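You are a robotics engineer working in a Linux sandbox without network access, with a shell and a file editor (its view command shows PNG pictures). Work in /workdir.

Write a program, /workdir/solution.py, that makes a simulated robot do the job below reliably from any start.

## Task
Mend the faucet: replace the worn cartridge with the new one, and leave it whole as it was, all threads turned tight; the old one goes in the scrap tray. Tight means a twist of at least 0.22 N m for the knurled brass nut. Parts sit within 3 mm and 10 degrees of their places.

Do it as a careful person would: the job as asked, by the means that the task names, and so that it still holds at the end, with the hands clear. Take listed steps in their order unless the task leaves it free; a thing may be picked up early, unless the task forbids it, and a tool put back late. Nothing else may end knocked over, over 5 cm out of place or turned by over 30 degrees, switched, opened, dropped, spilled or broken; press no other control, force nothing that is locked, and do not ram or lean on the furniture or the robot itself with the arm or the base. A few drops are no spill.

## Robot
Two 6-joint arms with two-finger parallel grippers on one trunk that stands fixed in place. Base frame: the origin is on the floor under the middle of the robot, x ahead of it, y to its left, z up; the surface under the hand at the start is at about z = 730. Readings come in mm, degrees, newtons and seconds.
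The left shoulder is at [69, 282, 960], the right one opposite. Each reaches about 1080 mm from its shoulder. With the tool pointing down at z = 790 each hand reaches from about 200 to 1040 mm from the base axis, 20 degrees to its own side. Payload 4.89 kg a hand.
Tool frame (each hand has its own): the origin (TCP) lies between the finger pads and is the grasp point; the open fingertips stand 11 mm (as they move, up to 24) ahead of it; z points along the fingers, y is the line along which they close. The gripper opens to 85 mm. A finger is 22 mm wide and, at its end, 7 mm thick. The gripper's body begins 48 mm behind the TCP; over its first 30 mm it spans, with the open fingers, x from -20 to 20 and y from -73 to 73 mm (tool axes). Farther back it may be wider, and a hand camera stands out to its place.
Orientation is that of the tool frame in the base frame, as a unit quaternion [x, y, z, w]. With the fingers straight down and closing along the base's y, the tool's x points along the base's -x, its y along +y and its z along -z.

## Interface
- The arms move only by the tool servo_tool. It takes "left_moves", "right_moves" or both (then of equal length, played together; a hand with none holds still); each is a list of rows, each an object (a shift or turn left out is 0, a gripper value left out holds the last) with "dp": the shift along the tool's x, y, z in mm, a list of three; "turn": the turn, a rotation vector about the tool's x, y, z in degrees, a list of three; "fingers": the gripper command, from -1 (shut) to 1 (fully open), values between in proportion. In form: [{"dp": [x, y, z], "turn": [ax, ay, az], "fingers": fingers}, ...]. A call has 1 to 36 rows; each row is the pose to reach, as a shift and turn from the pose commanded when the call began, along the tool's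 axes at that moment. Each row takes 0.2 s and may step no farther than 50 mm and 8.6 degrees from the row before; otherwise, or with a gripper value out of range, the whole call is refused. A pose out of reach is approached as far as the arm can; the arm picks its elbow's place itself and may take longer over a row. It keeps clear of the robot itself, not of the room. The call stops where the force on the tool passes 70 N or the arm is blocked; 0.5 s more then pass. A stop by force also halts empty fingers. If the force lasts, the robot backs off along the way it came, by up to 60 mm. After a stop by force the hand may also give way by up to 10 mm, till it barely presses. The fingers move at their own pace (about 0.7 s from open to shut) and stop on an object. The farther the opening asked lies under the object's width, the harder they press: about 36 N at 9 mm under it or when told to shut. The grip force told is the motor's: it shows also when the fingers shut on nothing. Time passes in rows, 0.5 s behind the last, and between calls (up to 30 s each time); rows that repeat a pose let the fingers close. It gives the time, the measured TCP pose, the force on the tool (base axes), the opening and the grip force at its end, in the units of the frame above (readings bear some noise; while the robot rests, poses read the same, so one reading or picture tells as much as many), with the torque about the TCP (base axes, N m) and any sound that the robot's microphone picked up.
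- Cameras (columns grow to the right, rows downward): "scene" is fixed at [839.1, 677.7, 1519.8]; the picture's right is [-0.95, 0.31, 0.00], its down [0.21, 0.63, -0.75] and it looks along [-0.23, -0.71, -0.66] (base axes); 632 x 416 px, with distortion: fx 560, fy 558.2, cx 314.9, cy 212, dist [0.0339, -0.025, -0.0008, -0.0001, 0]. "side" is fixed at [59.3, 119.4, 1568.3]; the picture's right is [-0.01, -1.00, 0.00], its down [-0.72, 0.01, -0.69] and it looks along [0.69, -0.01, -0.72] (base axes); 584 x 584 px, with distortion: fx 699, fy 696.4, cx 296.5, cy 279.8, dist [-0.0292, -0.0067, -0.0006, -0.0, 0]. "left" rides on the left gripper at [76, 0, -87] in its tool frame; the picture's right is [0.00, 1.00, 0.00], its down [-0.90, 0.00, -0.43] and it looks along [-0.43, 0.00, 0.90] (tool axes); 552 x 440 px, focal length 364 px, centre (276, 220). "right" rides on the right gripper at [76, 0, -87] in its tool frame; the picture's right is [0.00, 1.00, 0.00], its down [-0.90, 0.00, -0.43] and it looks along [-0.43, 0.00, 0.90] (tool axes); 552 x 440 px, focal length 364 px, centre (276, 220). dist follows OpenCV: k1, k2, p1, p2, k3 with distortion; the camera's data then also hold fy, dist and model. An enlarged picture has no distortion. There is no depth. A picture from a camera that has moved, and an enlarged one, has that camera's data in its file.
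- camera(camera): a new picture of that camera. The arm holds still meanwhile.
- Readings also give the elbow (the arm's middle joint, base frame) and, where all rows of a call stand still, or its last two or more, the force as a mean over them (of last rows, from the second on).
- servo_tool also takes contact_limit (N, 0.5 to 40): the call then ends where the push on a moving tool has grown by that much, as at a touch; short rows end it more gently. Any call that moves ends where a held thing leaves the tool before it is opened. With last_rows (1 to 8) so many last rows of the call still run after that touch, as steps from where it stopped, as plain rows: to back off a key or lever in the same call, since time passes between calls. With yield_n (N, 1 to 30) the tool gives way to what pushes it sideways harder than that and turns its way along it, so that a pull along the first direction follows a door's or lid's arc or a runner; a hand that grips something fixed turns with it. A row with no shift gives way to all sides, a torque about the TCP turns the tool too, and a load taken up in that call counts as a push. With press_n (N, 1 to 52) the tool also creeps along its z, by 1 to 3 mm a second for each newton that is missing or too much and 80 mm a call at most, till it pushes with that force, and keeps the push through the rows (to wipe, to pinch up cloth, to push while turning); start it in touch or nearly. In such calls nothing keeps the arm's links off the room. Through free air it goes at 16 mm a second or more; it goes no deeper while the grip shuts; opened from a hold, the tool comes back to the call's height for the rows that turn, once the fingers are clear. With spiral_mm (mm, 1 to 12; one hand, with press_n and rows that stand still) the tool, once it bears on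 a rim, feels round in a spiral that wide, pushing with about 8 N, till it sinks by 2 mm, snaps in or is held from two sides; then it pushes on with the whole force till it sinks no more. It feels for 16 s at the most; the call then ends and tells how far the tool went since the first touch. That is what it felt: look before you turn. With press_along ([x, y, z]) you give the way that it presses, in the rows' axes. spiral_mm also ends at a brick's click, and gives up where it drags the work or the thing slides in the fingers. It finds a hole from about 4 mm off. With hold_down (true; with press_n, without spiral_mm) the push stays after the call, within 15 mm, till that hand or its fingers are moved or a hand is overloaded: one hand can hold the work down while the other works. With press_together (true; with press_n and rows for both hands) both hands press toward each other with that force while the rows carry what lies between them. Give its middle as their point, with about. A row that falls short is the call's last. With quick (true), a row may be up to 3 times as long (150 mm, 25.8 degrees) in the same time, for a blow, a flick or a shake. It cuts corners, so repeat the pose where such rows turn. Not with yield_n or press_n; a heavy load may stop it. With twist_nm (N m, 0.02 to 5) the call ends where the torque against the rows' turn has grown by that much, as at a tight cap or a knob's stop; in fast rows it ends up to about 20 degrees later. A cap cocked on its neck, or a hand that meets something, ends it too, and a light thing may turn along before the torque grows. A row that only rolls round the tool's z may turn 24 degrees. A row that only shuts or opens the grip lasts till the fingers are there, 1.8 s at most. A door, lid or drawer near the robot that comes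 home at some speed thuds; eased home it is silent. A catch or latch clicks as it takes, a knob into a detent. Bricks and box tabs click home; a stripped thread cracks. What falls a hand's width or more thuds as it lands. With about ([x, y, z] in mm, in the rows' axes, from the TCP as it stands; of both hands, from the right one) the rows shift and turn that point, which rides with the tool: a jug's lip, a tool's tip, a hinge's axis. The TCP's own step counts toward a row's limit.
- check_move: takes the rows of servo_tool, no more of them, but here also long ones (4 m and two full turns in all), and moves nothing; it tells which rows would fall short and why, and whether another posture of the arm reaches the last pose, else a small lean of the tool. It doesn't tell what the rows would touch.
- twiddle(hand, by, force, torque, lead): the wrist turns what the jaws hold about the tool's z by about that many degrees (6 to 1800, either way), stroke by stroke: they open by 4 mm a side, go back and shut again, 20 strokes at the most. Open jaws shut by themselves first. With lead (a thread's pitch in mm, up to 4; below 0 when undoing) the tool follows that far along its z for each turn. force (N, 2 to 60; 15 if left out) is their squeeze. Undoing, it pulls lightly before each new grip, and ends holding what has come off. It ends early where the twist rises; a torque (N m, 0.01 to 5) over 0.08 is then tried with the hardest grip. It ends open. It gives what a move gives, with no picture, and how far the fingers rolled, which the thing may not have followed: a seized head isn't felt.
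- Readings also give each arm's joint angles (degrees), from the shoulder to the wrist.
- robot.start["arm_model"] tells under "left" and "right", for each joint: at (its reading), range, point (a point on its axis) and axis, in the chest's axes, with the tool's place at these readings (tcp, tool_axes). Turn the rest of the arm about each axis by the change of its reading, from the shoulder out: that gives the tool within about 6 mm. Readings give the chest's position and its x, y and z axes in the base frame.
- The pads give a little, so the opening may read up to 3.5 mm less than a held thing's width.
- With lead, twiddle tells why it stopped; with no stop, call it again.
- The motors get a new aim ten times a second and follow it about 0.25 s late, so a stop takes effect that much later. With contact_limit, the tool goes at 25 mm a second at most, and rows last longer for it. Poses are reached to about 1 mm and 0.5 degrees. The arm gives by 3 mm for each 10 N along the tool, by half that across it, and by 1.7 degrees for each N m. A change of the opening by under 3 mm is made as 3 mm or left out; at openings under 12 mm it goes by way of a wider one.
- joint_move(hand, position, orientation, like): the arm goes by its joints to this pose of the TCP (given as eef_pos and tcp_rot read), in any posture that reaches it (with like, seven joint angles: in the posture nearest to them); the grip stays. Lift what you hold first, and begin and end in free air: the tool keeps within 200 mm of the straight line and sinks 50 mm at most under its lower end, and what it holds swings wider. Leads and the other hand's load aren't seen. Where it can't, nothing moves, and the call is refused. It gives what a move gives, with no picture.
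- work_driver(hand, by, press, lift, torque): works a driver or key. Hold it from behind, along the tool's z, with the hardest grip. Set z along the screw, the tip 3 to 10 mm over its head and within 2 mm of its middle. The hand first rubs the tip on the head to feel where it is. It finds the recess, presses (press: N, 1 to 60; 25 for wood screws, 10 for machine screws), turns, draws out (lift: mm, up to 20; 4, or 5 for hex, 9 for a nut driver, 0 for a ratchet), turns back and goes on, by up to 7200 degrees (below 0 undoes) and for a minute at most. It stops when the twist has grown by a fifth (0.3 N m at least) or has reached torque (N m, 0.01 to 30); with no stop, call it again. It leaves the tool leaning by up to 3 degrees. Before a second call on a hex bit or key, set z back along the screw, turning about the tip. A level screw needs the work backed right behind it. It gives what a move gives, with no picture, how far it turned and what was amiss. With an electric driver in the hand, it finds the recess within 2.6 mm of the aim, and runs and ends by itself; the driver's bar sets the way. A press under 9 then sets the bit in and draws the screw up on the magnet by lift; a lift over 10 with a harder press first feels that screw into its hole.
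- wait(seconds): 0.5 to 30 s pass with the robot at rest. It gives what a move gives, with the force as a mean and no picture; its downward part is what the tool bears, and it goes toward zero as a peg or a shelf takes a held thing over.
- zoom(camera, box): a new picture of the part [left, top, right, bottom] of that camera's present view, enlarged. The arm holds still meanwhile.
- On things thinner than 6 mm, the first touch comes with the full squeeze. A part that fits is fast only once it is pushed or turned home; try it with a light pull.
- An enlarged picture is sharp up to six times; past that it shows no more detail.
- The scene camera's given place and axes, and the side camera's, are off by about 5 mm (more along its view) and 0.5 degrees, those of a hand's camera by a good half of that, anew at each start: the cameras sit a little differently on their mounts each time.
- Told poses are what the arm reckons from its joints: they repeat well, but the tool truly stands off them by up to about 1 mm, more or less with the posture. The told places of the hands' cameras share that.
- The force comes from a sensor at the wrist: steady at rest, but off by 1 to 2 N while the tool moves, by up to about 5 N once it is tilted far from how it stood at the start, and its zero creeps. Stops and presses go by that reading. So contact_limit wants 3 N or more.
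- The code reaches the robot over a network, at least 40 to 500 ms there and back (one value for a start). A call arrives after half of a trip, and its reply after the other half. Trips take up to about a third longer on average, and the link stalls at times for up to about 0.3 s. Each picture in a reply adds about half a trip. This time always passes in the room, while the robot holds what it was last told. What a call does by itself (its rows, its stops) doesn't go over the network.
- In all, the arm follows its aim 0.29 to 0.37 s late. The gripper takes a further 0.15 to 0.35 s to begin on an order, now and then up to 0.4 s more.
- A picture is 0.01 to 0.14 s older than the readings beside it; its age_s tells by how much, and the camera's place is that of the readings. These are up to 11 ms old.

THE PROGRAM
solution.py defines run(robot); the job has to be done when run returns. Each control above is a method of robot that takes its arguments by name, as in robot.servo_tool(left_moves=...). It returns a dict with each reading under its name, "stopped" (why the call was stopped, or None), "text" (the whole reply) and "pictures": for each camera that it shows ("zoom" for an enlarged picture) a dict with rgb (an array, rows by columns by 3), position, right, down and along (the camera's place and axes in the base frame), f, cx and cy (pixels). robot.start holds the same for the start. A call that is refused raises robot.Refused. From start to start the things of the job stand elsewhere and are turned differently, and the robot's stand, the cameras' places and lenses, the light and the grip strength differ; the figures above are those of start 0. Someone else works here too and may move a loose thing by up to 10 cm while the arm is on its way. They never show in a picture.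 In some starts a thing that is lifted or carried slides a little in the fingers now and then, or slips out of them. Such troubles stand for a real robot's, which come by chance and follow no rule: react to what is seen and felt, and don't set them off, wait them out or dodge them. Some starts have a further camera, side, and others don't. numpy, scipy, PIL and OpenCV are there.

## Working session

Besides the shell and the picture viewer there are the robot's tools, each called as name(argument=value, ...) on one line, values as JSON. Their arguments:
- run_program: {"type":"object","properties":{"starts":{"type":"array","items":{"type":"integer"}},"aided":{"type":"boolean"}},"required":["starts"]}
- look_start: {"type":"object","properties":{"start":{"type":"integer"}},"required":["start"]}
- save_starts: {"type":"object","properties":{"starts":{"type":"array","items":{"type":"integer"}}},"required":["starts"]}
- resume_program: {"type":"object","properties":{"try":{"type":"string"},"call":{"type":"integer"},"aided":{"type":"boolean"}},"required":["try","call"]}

Start 0 reads:
time: 0.0
left_eef_pos: [633.4, 325.3, 1104.3]
left_tcp_rot: [-0.001, 1.0, 0.0, 0.0]
left_ft_force: [0.1, -0.1, 0.1]
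left_torque: [0.02, 0.01, 0.0]
left_finger_gap: 85.1
left_grasp_force: 0.1
left_joint angles: [-4.0, 10.2, 0.0, 84.5, 94.6, 90.0, -3.8]
left_elbow: [135.3, 418.0, 1378.0]
right_eef_pos: [553.0, -90.2, 1063.4]
right_tcp_rot: [0.0, 1.0, 0.001, -0.001]
right_ft_force: [0.0, 0.3, -0.2]
right_torque: [-0.05, 0.0, 0.0]
right_finger_gap: 85.1
right_grasp_force: 0.0
right_joint angles: [20.7, 12.5, 0.0, 87.7, 100.2, 89.9, 20.7]
right_elbow: [144.1, -381.0, 1375.0]
chest position: [0.1, -0.0, 959.9]
chest axes: [[1.0, 0.0, 0.0], [0.0, 1.0, 0.0], [0.0, 0.0, 1.0]]
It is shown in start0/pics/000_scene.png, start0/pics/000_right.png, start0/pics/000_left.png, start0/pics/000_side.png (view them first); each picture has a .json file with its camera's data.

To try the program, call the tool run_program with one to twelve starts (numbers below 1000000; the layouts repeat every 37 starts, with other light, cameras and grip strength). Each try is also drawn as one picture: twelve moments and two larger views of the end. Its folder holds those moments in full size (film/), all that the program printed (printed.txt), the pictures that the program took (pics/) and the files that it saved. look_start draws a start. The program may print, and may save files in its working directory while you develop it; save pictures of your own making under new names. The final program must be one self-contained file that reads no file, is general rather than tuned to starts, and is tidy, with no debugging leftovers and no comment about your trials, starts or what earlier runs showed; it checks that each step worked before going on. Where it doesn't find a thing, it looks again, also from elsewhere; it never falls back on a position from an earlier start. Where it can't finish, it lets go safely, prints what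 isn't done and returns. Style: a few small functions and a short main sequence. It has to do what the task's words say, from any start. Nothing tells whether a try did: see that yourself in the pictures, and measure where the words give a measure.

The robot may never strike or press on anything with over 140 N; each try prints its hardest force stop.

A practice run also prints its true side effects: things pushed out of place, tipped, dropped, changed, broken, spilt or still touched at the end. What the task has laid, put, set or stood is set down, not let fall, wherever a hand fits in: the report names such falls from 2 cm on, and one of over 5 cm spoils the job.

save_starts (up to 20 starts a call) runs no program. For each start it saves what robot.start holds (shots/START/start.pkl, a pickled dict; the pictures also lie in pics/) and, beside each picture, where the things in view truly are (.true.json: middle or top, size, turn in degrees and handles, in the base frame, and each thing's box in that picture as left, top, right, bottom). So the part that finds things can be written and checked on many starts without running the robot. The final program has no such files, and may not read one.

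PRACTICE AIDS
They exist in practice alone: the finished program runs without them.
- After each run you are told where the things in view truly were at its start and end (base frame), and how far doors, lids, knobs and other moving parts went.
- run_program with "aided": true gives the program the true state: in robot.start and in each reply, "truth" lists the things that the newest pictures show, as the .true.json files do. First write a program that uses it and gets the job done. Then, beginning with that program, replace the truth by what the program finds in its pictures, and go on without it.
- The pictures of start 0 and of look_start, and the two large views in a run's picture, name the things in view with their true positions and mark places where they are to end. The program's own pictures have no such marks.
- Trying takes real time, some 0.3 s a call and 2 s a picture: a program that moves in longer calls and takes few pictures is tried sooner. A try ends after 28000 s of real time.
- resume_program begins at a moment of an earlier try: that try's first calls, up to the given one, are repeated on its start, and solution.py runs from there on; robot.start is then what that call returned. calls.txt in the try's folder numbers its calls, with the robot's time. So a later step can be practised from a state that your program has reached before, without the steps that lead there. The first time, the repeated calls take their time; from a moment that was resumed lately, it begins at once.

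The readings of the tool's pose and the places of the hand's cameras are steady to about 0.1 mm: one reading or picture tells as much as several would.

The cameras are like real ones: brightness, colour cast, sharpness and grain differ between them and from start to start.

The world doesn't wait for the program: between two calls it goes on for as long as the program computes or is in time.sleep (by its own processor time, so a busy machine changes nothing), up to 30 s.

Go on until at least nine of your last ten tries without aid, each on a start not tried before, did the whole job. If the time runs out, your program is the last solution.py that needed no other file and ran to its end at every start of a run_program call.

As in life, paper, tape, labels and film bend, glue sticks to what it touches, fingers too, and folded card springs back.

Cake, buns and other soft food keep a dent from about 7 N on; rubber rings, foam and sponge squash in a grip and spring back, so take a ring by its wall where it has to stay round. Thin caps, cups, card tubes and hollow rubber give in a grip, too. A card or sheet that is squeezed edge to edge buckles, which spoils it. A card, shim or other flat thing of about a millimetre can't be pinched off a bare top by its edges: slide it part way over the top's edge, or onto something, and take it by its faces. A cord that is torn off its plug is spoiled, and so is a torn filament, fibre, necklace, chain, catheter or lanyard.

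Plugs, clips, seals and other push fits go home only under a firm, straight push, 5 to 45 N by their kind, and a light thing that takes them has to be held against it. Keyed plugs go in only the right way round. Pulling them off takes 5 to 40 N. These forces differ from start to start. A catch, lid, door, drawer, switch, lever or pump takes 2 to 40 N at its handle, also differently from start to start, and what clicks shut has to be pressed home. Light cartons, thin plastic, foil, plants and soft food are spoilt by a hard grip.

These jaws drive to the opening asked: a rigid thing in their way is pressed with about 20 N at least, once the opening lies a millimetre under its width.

```bash
cd /workdir; ls -laR . | head -60; for f in start0/pics/*.json; do echo $f; cat $f; echo; done; nproc; free -g; python3 -V; pip list 2>/dev/null
```

```text
.:
total 16
drwxr-xr-x  4 agent agent 4096 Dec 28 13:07 .
drwxr-xr-x 22 root  root  4096 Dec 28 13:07 ..
drwxr-xr-x  2 agent agent 4096 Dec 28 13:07 pics
drwxr-xr-x  3 agent agent 4096 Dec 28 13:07 start0

./pics:
total 8
drwxr-xr-x 2 agent agent 4096 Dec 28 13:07 .
drwxr-xr-x 4 agent agent 4096 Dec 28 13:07 ..

./start0:
total 12
drwxr-xr-x 3 agent agent 4096 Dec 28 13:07 .
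drwxr-xr-x 4 agent agent 4096 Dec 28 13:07 ..
drwxr-xr-x 2 agent agent 4096 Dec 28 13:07 pics

./start0/pics:
total 1664
drwxr-xr-x 2 agent agent   4096 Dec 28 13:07 .
drwxr-xr-x 3 agent agent   4096 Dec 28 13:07 ..
-rw-r--r-- 1 agent agent    194 Jan  1  1970 000_left.json
-rw-r--r-- 1 agent agent 305070 Jan  1  1970 000_left.png
-rw-r--r-- 1 agent agent    189 Jan  1  1970 000_right.json
-rw-r--r-- 1 agent agent 389426 Jan  1  1970 000_right.png
-rw-r--r-- 1 agent agent    274 Jan  1  1970 000_scene.json
-rw-r--r-- 1 agent agent 409555 Jan  1  1970 000_scene.png
-rw-r--r-- 1 agent agent    274 Jan  1  1970 000_side.json
-rw-r--r-- 1 agent agent 567429 Jan  1  1970 000_side.png
start0/pics/000_left.json
{"position": [558.1, 324.6, 1191.7], "right": [-0.0026, 1.0, -0.0015], "down": [0.9028, 0.003, 0.4301], "along": [0.4301, -0.0002, -0.9028], "f": 364.0, "cx": 276.0, "cy": 220.0, "age_s": 0.049}
start0/pics/000_right.json
{"position": [476.7, -91.6, 1149.5], "right": [-0.0003, 1.0, 0.0004], "down": [0.9029, 0.0, 0.4298], "along": [0.4298, 0.0005, -0.9029], "f": 364.0, "cx": 276.0, "cy": 220.0, "age_s": 0.05}
start0/pics/000_scene.json
{"position": [839.1, 677.7, 1519.8], "right": [-0.9504, 0.3111, 0.0], "down": [0.2064, 0.6307, -0.7481], "along": [-0.2327, -0.711, -0.6636], "f": 560.0, "cx": 314.9, "cy": 212.0, "fy": 558.2, "dist": [0.0339, -0.025, -0.0008, -0.0001, 0], "model": "radial", "age_s": 0.066}
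start0/pics/000_side.json
{"position": [59.3, 119.4, 1568.3], "right": [-0.0102, -0.9999, 0.0], "down": [-0.7223, 0.0074, -0.6916], "along": [0.6916, -0.0071, -0.7223], "f": 699.0, "cx": 296.5, "cy": 279.8, "fy": 696.4, "dist": [-0.0292, -0.0067, -0.0006, -0.0, 0], "model": "radial", "age_s": 0.108}
2
               total        used        free      shared  buff/cache   available
Mem:               3           0           3           0           0           3
Swap:              0           0           0
Python 3.13.15
```

View /workdir/start0/pics/000_scene.png

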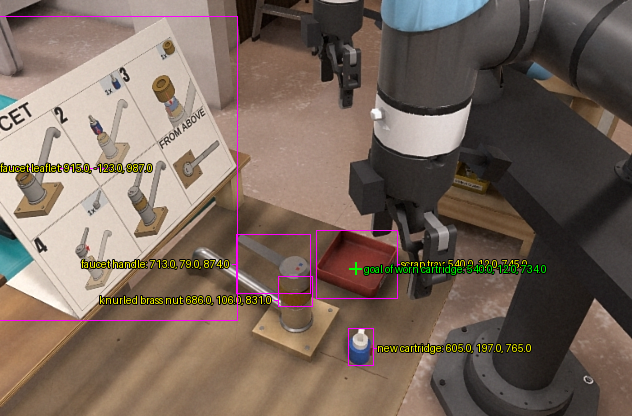

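View /workdir/start0/pics/000_right.png

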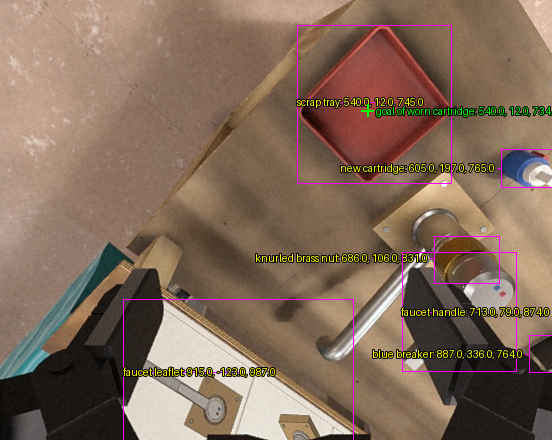

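View /workdir/start0/pics/000_left.png

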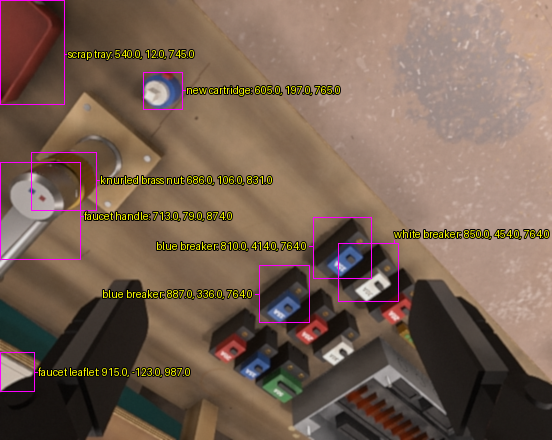

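View /workdir/start0/pics/000_side.png

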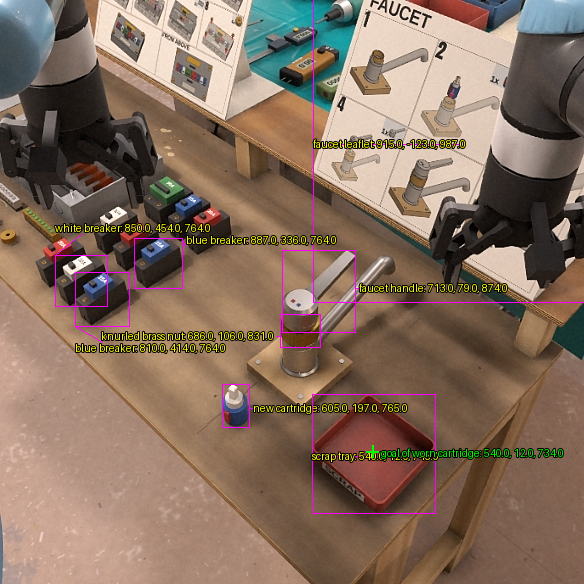

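save_starts(starts=[0,1,2,3,4,5,6,7,8,9,10,11,12,13,14,15,16,17,18,19])

```text
shots/0: start.pkl, pics/000_scene.true.json, pics/000_right.true.json, pics/000_left.true.json, pics/000_side.true.json
shots/1: start.pkl, pics/000_scene.true.json, pics/000_right.true.json, pics/000_left.true.json, pics/000_side.true.json
shots/2: start.pkl, pics/000_scene.true.json, pics/000_right.true.json, pics/000_left.true.json, pics/000_side.true.json
shots/3: start.pkl, pics/000_scene.true.json, pics/000_right.true.json, pics/000_left.true.json, pics/000_side.true.json
shots/4: start.pkl, pics/000_scene.true.json, pics/000_right.true.json, pics/000_left.true.json, pics/000_side.true.json
shots/5: start.pkl, pics/000_scene.true.json, pics/000_right.true.json, pics/000_left.true.json, pics/000_side.true.json
shots/6: start.pkl, pics/000_scene.true.json, pics/000_right.true.json, pics/000_left.true.json, pics/000_side.true.json
shots/7: start.pkl, pics/000_scene.true.json, pics/000_right.true.json, pics/000_left.true.json, pics/000_side.true.json
shots/8: start.pkl, pics/000_scene.true.json, pics/000_right.true.json, pics/000_left.true.json, pics/000_side.true.json
shots/9: start.pkl, pics/000_scene.true.json, pics/000_right.true.json, pics/000_left.true.json, pics/000_side.true.json
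shots/10: start.pkl, pics/000_scene.true.json, pics/000_right.true.json, pics/000_left.true.json, pics/000_side.true.json
shots/11: start.pkl, pics/000_scene.true.json, pics/000_right.true.json, pics/000_left.true.json, pics/000_side.true.json
shots/12: start.pkl, pics/000_scene.true.json, pics/000_right.true.json, pics/000_left.true.json, pics/000_side.true.json
shots/13: start.pkl, pics/000_scene.true.json, pics/000_right.true.json, pics/000_left.true.json, pics/000_side.true.json
shots/14: start.pkl, pics/000_scene.true.json, pics/000_right.true.json, pics/000_left.true.json, pics/000_side.true.json
shots/15: start.pkl, pics/000_scene.true.json, pics/000_right.true.json, pics/000_left.true.json, pics/000_side.true.json
shots/16: start.pkl, pics/000_scene.true.json, pics/000_right.true.json, pics/000_left.true.json, pics/000_side.true.json
shots/17: start.pkl, pics/000_scene.true.json, pics/000_right.true.json, pics/000_left.true.json, pics/000_side.true.json
shots/18: start.pkl, pics/000_scene.true.json, pics/000_right.true.json, pics/000_left.true.json, pics/000_side.true.json
shots/19: start.pkl, pics/000_scene.true.json, pics/000_right.true.json, pics/000_left.true.json, pics/000_side.true.json
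```

save_starts(starts=[20,21,22,23,24,25,26,27,28,29,30,31,32,33,34,35,36])

```text
shots/20: start.pkl, pics/000_scene.true.json, pics/000_right.true.json, pics/000_left.true.json, pics/000_side.true.json
shots/21: start.pkl, pics/000_scene.true.json, pics/000_right.true.json, pics/000_left.true.json, pics/000_side.true.json
shots/22: start.pkl, pics/000_scene.true.json, pics/000_right.true.json, pics/000_left.true.json, pics/000_side.true.json
shots/23: start.pkl, pics/000_scene.true.json, pics/000_right.true.json, pics/000_left.true.json, pics/000_side.true.json
shots/24: start.pkl, pics/000_scene.true.json, pics/000_right.true.json, pics/000_left.true.json, pics/000_side.true.json
shots/25: start.pkl, pics/000_scene.true.json, pics/000_right.true.json, pics/000_left.true.json, pics/000_side.true.json
shots/26: start.pkl, pics/000_scene.true.json, pics/000_right.true.json, pics/000_left.true.json, pics/000_side.true.json
shots/27: start.pkl, pics/000_scene.true.json, pics/000_right.true.json, pics/000_left.true.json, pics/000_side.true.json
shots/28: start.pkl, pics/000_scene.true.json, pics/000_right.true.json, pics/000_left.true.json, pics/000_side.true.json
shots/29: start.pkl, pics/000_scene.true.json, pics/000_right.true.json, pics/000_left.true.json, pics/000_side.true.json
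shots/30: start.pkl, pics/000_scene.true.json, pics/000_right.true.json, pics/000_left.true.json, pics/000_side.true.json
shots/31: start.pkl, pics/000_scene.true.json, pics/000_right.true.json, pics/000_left.true.json, pics/000_side.true.json
shots/32: start.pkl, pics/000_scene.true.json, pics/000_right.true.json, pics/000_left.true.json, pics/000_side.true.json
shots/33: start.pkl, pics/000_scene.true.json, pics/000_right.true.json, pics/000_left.true.json, pics/000_side.true.json
shots/34: start.pkl, pics/000_scene.true.json, pics/000_right.true.json, pics/000_left.true.json, pics/000_side.true.json
shots/35: start.pkl, pics/000_scene.true.json, pics/000_right.true.json, pics/000_left.true.json, pics/000_side.true.json
start 36: the simulator could not run this start; take another
```

```bash
cd /workdir; ls shots/0 shots/0/pics; cat shots/0/pics/*.true.json; python3 -c "
import pickle
d=pickle.load(open('shots/0/start.pkl','rb'))
for k,v in d.items():
    if k=='pictures':
        for c,p in v.items(): print(c,{a:(b if a!='rgb' else b.shape) for a,b in p.items()})
    else: print(k,repr(v))
import cv2,scipy,numpy; print(cv2.__version__,scipy.__version__,numpy.__version__)
"; python3 -c "import matplotlib" ; python3 -c "import torch"; python3 -c "import sklearn"
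```

```text
shots/0:
pics
start.pkl

shots/0/pics:
000_left.json
000_left.png
000_left.true.json
000_right.json
000_right.png
000_right.true.json
000_scene.json
000_scene.png
000_scene.true.json
000_side.json
000_side.png
000_side.true.json
{"time_s": 0.0, "things": [{"name": "new cartridge", "centre": [605.0, 197.0, 765.0], "size": [35.0, 38.0, 70.0], "yaw": -121.0, "tilt": 0, "foot_top_z": [730.0, 800.0], "box": [143, 72, 182, 109]}, {"name": "knurled brass nut", "centre": [686.0, 106.0, 831.0], "size": [54.0, 54.0, 28.0], "yaw": -135.0, "tilt": 0, "foot_top_z": [817.0, 845.0], "box": [31, 152, 96, 210]}, {"name": "faucet handle", "centre": [713.0, 79.0, 874.0], "size": [48.0, 124.0, 55.0], "yaw": -135.0, "tilt": 0, "foot_top_z": [846.0, 901.0], "box": [0, 162, 80, 259]}, {"name": "scrap tray", "top": [540.0, 12.0, 734.0], "size": [114.0, 114.0], "yaw": -135.0}, {"name": "scrap tray", "centre": [540.0, 12.0, 745.0], "size": [120.0, 120.0, 30.0], "yaw": -135.0, "tilt": 0, "foot_top_z": [730.0, 760.0], "box": [0, 0, 64, 104]}, {"name": "faucet leaflet", "centre": [915.0, -123.0, 987.0], "size": [420.0, 155.0, 283.0], "yaw": -135.0, "tilt": 0, "foot_top_z": [845.0, 1128.0], "box": [0, 352, 34, 391]}, {"name": "blue breaker", "centre": [810.0, 414.0, 764.0], "size": [25.0, 76.0, 69.0], "yaw": -133.0, "tilt": 0, "foot_top_z": [730.0, 799.0], "box": [313, 217, 371, 278]}, {"name": "white breaker", "centre": [850.0, 454.0, 764.0], "size": [25.0, 76.0, 69.0], "yaw": -136.0, "tilt": 0, "foot_top_z": [730.0, 799.0], "box": [338, 243, 398, 301]}, {"name": "blue breaker", "centre": [887.0, 336.0, 764.0], "size": [25.0, 76.0, 69.0], "yaw": -135.0, "tilt": 0, "foot_top_z": [730.0, 799.0], "box": [259, 265, 309, 322]}]}{"time_s": 0.0, "things": [{"name": "new cartridge", "centre": [605.0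, 197.0, 765.0], "size": [35.0, 38.0, 70.0], "yaw": -121.0, "tilt": 0, "foot_top_z": [730.0, 800.0], "box": [501, 149, 552, 187]}, {"name": "knurled brass nut", "centre": [686.0, 106.0, 831.0], "size": [54.0, 54.0, 28.0], "yaw": -135.0, "tilt": 0, "foot_top_z": [817.0, 845.0], "box": [434, 236, 499, 283]}, {"name": "faucet handle", "centre": [713.0, 79.0, 874.0], "size": [48.0, 124.0, 55.0], "yaw": -135.0, "tilt": 0, "foot_top_z": [846.0, 901.0], "box": [402, 252, 516, 371]}, {"name": "scrap tray", "top": [540.0, 12.0, 734.0], "size": [114.0, 114.0], "yaw": -135.0}, {"name": "scrap tray", "centre": [540.0, 12.0, 745.0], "size": [120.0, 120.0, 30.0], "yaw": -135.0, "tilt": 0, "foot_top_z": [730.0, 760.0], "box": [297, 25, 451, 183]}, {"name": "faucet leaflet", "centre": [915.0, -123.0, 987.0], "size": [420.0, 155.0, 283.0], "yaw": -135.0, "tilt": 0, "foot_top_z": [845.0, 1128.0], "box": [123, 299, 353, 440]}, {"name": "blue breaker", "centre": [810.0, 414.0, 764.0], "size": [25.0, 76.0, 69.0], "yaw": -133.0, "tilt": 0, "foot_top_z": [730.0, 799.0]}, {"name": "white breaker", "centre": [850.0, 454.0, 764.0], "size": [25.0, 76.0, 69.0], "yaw": -136.0, "tilt": 0, "foot_top_z": [730.0, 799.0]}, {"name": "blue breaker", "centre": [887.0, 336.0, 764.0], "size": [25.0, 76.0, 69.0], "yaw": -135.0, "tilt": 0, "foot_top_z": [730.0, 799.0], "box": [529, 335, 552, 372]}]}{"time_s": 0.0, "things": [{"name": "new cartridge", "centre": [605.0, 197.0, 765.0], "size": [35.0, 38.0, 70.0], "yaw": -121.0, "tilt": 0, "foot_top_z": [730.0, 800.0], "box": [348, 328, 373, 365]}, {"name": "knurled brass nut", "centre": [686.0, 106.0, 831.0], "size": [54.0, 54.0, 28.0], "yaw": -135.0, "tilt": 0, "foot_top_z": [817.0, 845.0], "box": [278, 276, 312, 306]}, {"name": "faucet handle", "centre": [713.0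, 79.0, 874.0], "size": [48.0, 124.0, 55.0], "yaw": -135.0, "tilt": 0, "foot_top_z": [846.0, 901.0], "box": [236, 234, 310, 293]}, {"name": "scrap tray", "top": [540.0, 12.0, 734.0], "size": [114.0, 114.0], "yaw": -135.0}, {"name": "scrap tray", "centre": [540.0, 12.0, 745.0], "size": [120.0, 120.0, 30.0], "yaw": -135.0, "tilt": 0, "foot_top_z": [730.0, 760.0], "box": [316, 230, 397, 298]}, {"name": "faucet leaflet", "centre": [915.0, -123.0, 987.0], "size": [420.0, 155.0, 283.0], "yaw": -135.0, "tilt": 0, "foot_top_z": [845.0, 1128.0], "box": [-11, 16, 237, 320]}, {"name": "blue breaker", "centre": [810.0, 414.0, 764.0], "size": [25.0, 76.0, 69.0], "yaw": -133.0, "tilt": 0, "foot_top_z": [730.0, 799.0]}, {"name": "white breaker", "centre": [850.0, 454.0, 764.0], "size": [25.0, 76.0, 69.0], "yaw": -136.0, "tilt": 0, "foot_top_z": [730.0, 799.0]}, {"name": "blue breaker", "centre": [887.0, 336.0, 764.0], "size": [25.0, 76.0, 69.0], "yaw": -135.0, "tilt": 0, "foot_top_z": [730.0, 799.0]}]}{"time_s": 0.0, "things": [{"name": "new cartridge", "centre": [605.0, 197.0, 765.0], "size": [35.0, 38.0, 70.0], "yaw": -121.0, "tilt": 0, "foot_top_z": [730.0, 800.0], "box": [222, 384, 249, 427]}, {"name": "knurled brass nut", "centre": [686.0, 106.0, 831.0], "size": [54.0, 54.0, 28.0], "yaw": -135.0, "tilt": 0, "foot_top_z": [817.0, 845.0], "box": [280, 314, 320, 347]}, {"name": "faucet handle", "centre": [713.0, 79.0, 874.0], "size": [48.0, 124.0, 55.0], "yaw": -135.0, "tilt": 0, "foot_top_z": [846.0, 901.0], "box": [282, 250, 355, 332]}, {"name": "scrap tray", "top": [540.0, 12.0, 734.0], "size": [114.0, 114.0], "yaw": -135.0}, {"name": "scrap tray", "centre": [540.0, 12.0, 745.0], "size": [120.0, 120.0, 30.0], "yaw": -135.0, "tilt": 0, "foot_top_z": [730.0, 760.0], "box": [312, 394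, 435, 513]}, {"name": "faucet leaflet", "centre": [915.0, -123.0, 987.0], "size": [420.0, 155.0, 283.0], "yaw": -135.0, "tilt": 0, "foot_top_z": [845.0, 1128.0], "box": [313, -14, 605, 302]}, {"name": "blue breaker", "centre": [810.0, 414.0, 764.0], "size": [25.0, 76.0, 69.0], "yaw": -133.0, "tilt": 0, "foot_top_z": [730.0, 799.0], "box": [75, 272, 129, 326]}, {"name": "white breaker", "centre": [850.0, 454.0, 764.0], "size": [25.0, 76.0, 69.0], "yaw": -136.0, "tilt": 0, "foot_top_z": [730.0, 799.0], "box": [55, 255, 107, 306]}, {"name": "blue breaker", "centre": [887.0, 336.0, 764.0], "size": [25.0, 76.0, 69.0], "yaw": -135.0, "tilt": 0, "foot_top_z": [730.0, 799.0], "box": [134, 238, 182, 288]}]}stopped None
text 'time: 0.0\nleft_eef_pos: [633.4, 325.3, 1104.3]\nleft_tcp_rot: [-0.001, 1.0, 0.0, 0.0]\nleft_ft_force: [0.1, -0.1, 0.1]\nleft_torque: [0.02, 0.01, 0.0]\nleft_finger_gap: 85.1\nleft_grasp_force: 0.1\nleft_joint angles: [-4.0, 10.2, 0.0, 84.5, 94.6, 90.0, -3.8]\nleft_elbow: [135.3, 418.0, 1378.0]\nright_eef_pos: [553.0, -90.2, 1063.4]\nright_tcp_rot: [0.0, 1.0, 0.001, -0.001]\nright_ft_force: [0.0, 0.3, -0.2]\nright_torque: [-0.05, 0.0, 0.0]\nright_finger_gap: 85.1\nright_grasp_force: 0.0\nright_joint angles: [20.7, 12.5, 0.0, 87.7, 100.2, 89.9, 20.7]\nright_elbow: [144.1, -381.0, 1375.0]\nchest position: [0.1, -0.0, 959.9]\nchest axes: [[1.0, 0.0, 0.0], [0.0, 1.0, 0.0], [0.0, 0.0, 1.0]]'
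time 0.0
left_eef_pos [633.4, 325.3, 1104.3]
left_tcp_rot [-0.001, 1.0, 0.0, 0.0]
left_ft_force [0.1, -0.1, 0.1]
left_torque [0.02, 0.01, 0.0]
left_finger_gap 85.1
left_grasp_force 0.1
left_joint angles [-4.0, 10.2, 0.0, 84.5, 94.6, 90.0, -3.8]
left_elbow [135.3, 418.0, 1378.0]
right_eef_pos [553.0, -90.2, 1063.4]
right_tcp_rot [0.0, 1.0, 0.001, -0.001]
right_ft_force [0.0, 0.3, -0.2]
right_torque [-0.05, 0.0, 0.0]
right_finger_gap 85.1
right_grasp_force 0.0
right_joint angles [20.7, 12.5, 0.0, 87.7, 100.2, 89.9, 20.7]
right_elbow [144.1, -381.0, 1375.0]
chest position [0.1, -0.0, 959.9]
chest axes [[1.0, 0.0, 0.0], [0.0, 1.0, 0.0], [0.0, 0.0, 1.0]]
scene {'position': array([ 839.1,  677.7, 1519.8]), 'right': array([-0.9504,  0.3111,  0.    ]), 'down': array([ 0.2064,  0.6307, -0.7481]), 'along': array([-0.2327, -0.711 , -0.6636]), 'f': 560.0, 'cx': 314.9, 'cy': 212.0, 'fy': 558.2, 'dist': array([ 0.0339, -0.025 , -0.0008, -0.0001,  0.    ]), 'model': 'radial', 'age_s': 0.066, 'rgb': (416, 632, 3)}
right {'position': array([ 476.7,  -91.6, 1149.5]), 'right': array([-3.e-04,  1.e+00,  4.e-04]), 'down': array([0.9029, 0.    , 0.4298]), 'along': array([ 4.298e-01,  5.000e-04, -9.029e-01]), 'f': 364.0, 'cx': 276.0, 'cy': 220.0, 'age_s': 0.05, 'rgb': (440, 552, 3)}
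left {'position': array([ 558.1,  324.6, 1191.7]), 'right': array([-0.0026,  1.    , -0.0015]), 'down': array([0.9028, 0.003 , 0.4301]), 'along': array([ 4.301e-01, -2.000e-04, -9.028e-01]), 'f': 364.0, 'cx': 276.0, 'cy': 220.0, 'age_s': 0.049, 'rgb': (440, 552, 3)}
side {'position': array([  59.3,  119.4, 1568.3]), 'right': array([-0.0102, -0.9999,  0.    ]), 'down': array([-0.7223,  0.0074, -0.6916]), 'along': array([ 0.6916, -0.0071, -0.7223]), 'f': 699.0, 'cx': 296.5, 'cy': 279.8, 'fy': 696.4, 'dist': array([-0.0292, -0.0067, -0.0006, -0.    ,  0.    ]), 'model': 'radial', 'age_s': 0.108, 'rgb': (584, 584, 3)}
arm_model {'left': {'at': [-3.97, 10.17, 0.01, 84.49, 94.62, 89.97, -3.83], 'range': [[-170.0, 170.0], [-95.0, 112.0], [0.0, 0.0], [2.0, 164.0], [-66.0, 273.0], [-170.0, 170.0], [-175.0, 175.0]], 'point': [[60.0, 420.0, 0.0], [69.5, 282.3, 0.0], [69.5, 282.3, 0.0], [135.3, 418.2, 418.3], [525.1, 445.2, 386.5], [533.9, 318.5, 386.5], [633.6, 325.4, 286.4]], 'axis': [[0.0, 0.0, -1.0], [-0.0692, 0.9976, 0.0], [0.0, 0.0, 0.0], [-0.0692, 0.9976, 0.0], [0.0692, -0.9976, 0.0], [0.9976, 0.0692, -0.0006], [0.0006, 0.0006, 1.0]], 'slides': [False, False, False, False, False, False, False], 'tcp': [633.5, 325.3, 144.4], 'tool_axes': [[-1.0, -0.0024, 0.0006], [-0.0024, 1.0, -0.0006], [-0.0006, -0.0006, -1.0]]}, 'right': {'at': [20.7, 12.53, 0.0, 87.66, 100.16, 89.93, 20.69], 'range': [[-170.0, 170.0], [-95.0, 112.0], [0.0, 0.0], [2.0, 164.0], [-66.0, 273.0], [-170.0, 170.0], [-175.0, 175.0]], 'point': [[60.0, -420.0, 0.0], [11.2, -290.9, 0.0], [11.2, -290.9, 0.0], [143.8, -380.9, 414.9], [504.7, -244.5, 345.5], [459.8, -125.7, 345.5], [553.3, -90.2, 245.5]], 'axis': [[0.0, 0.0, 1.0], [-0.3535, 0.9354, 0.0], [0.0, 0.0, 0.0], [-0.3535, 0.9354, 0.0], [0.3535, -0.9354, 0.0], [-0.9354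, -0.3535, 0.0005], [-0.0009, 0.001, -1.0]], 'slides': [False, False, False, False, False, False, False], 'tcp': [553.1, -90.1, 103.4], 'tool_axes': [[-1.0, -0.0002, 0.0009], [-0.0002, 1.0, 0.001], [-0.0009, 0.001, -1.0]]}}
4.12.0 1.16.1 2.3.5Traceback (most recent call last):
  File "<string>", line 1, in <module>
    import matplotlib
ModuleNotFoundError: No module named 'matplotlib'
Traceback (most recent call last):
  File "<string>", line 1, in <module>
    import torch
ModuleNotFoundError: No module named 'torch'
Traceback (most recent call last):
  File "<string>", line 1, in <module>
    import sklearn
ModuleNotFoundError: No module named 'sklearn'
```

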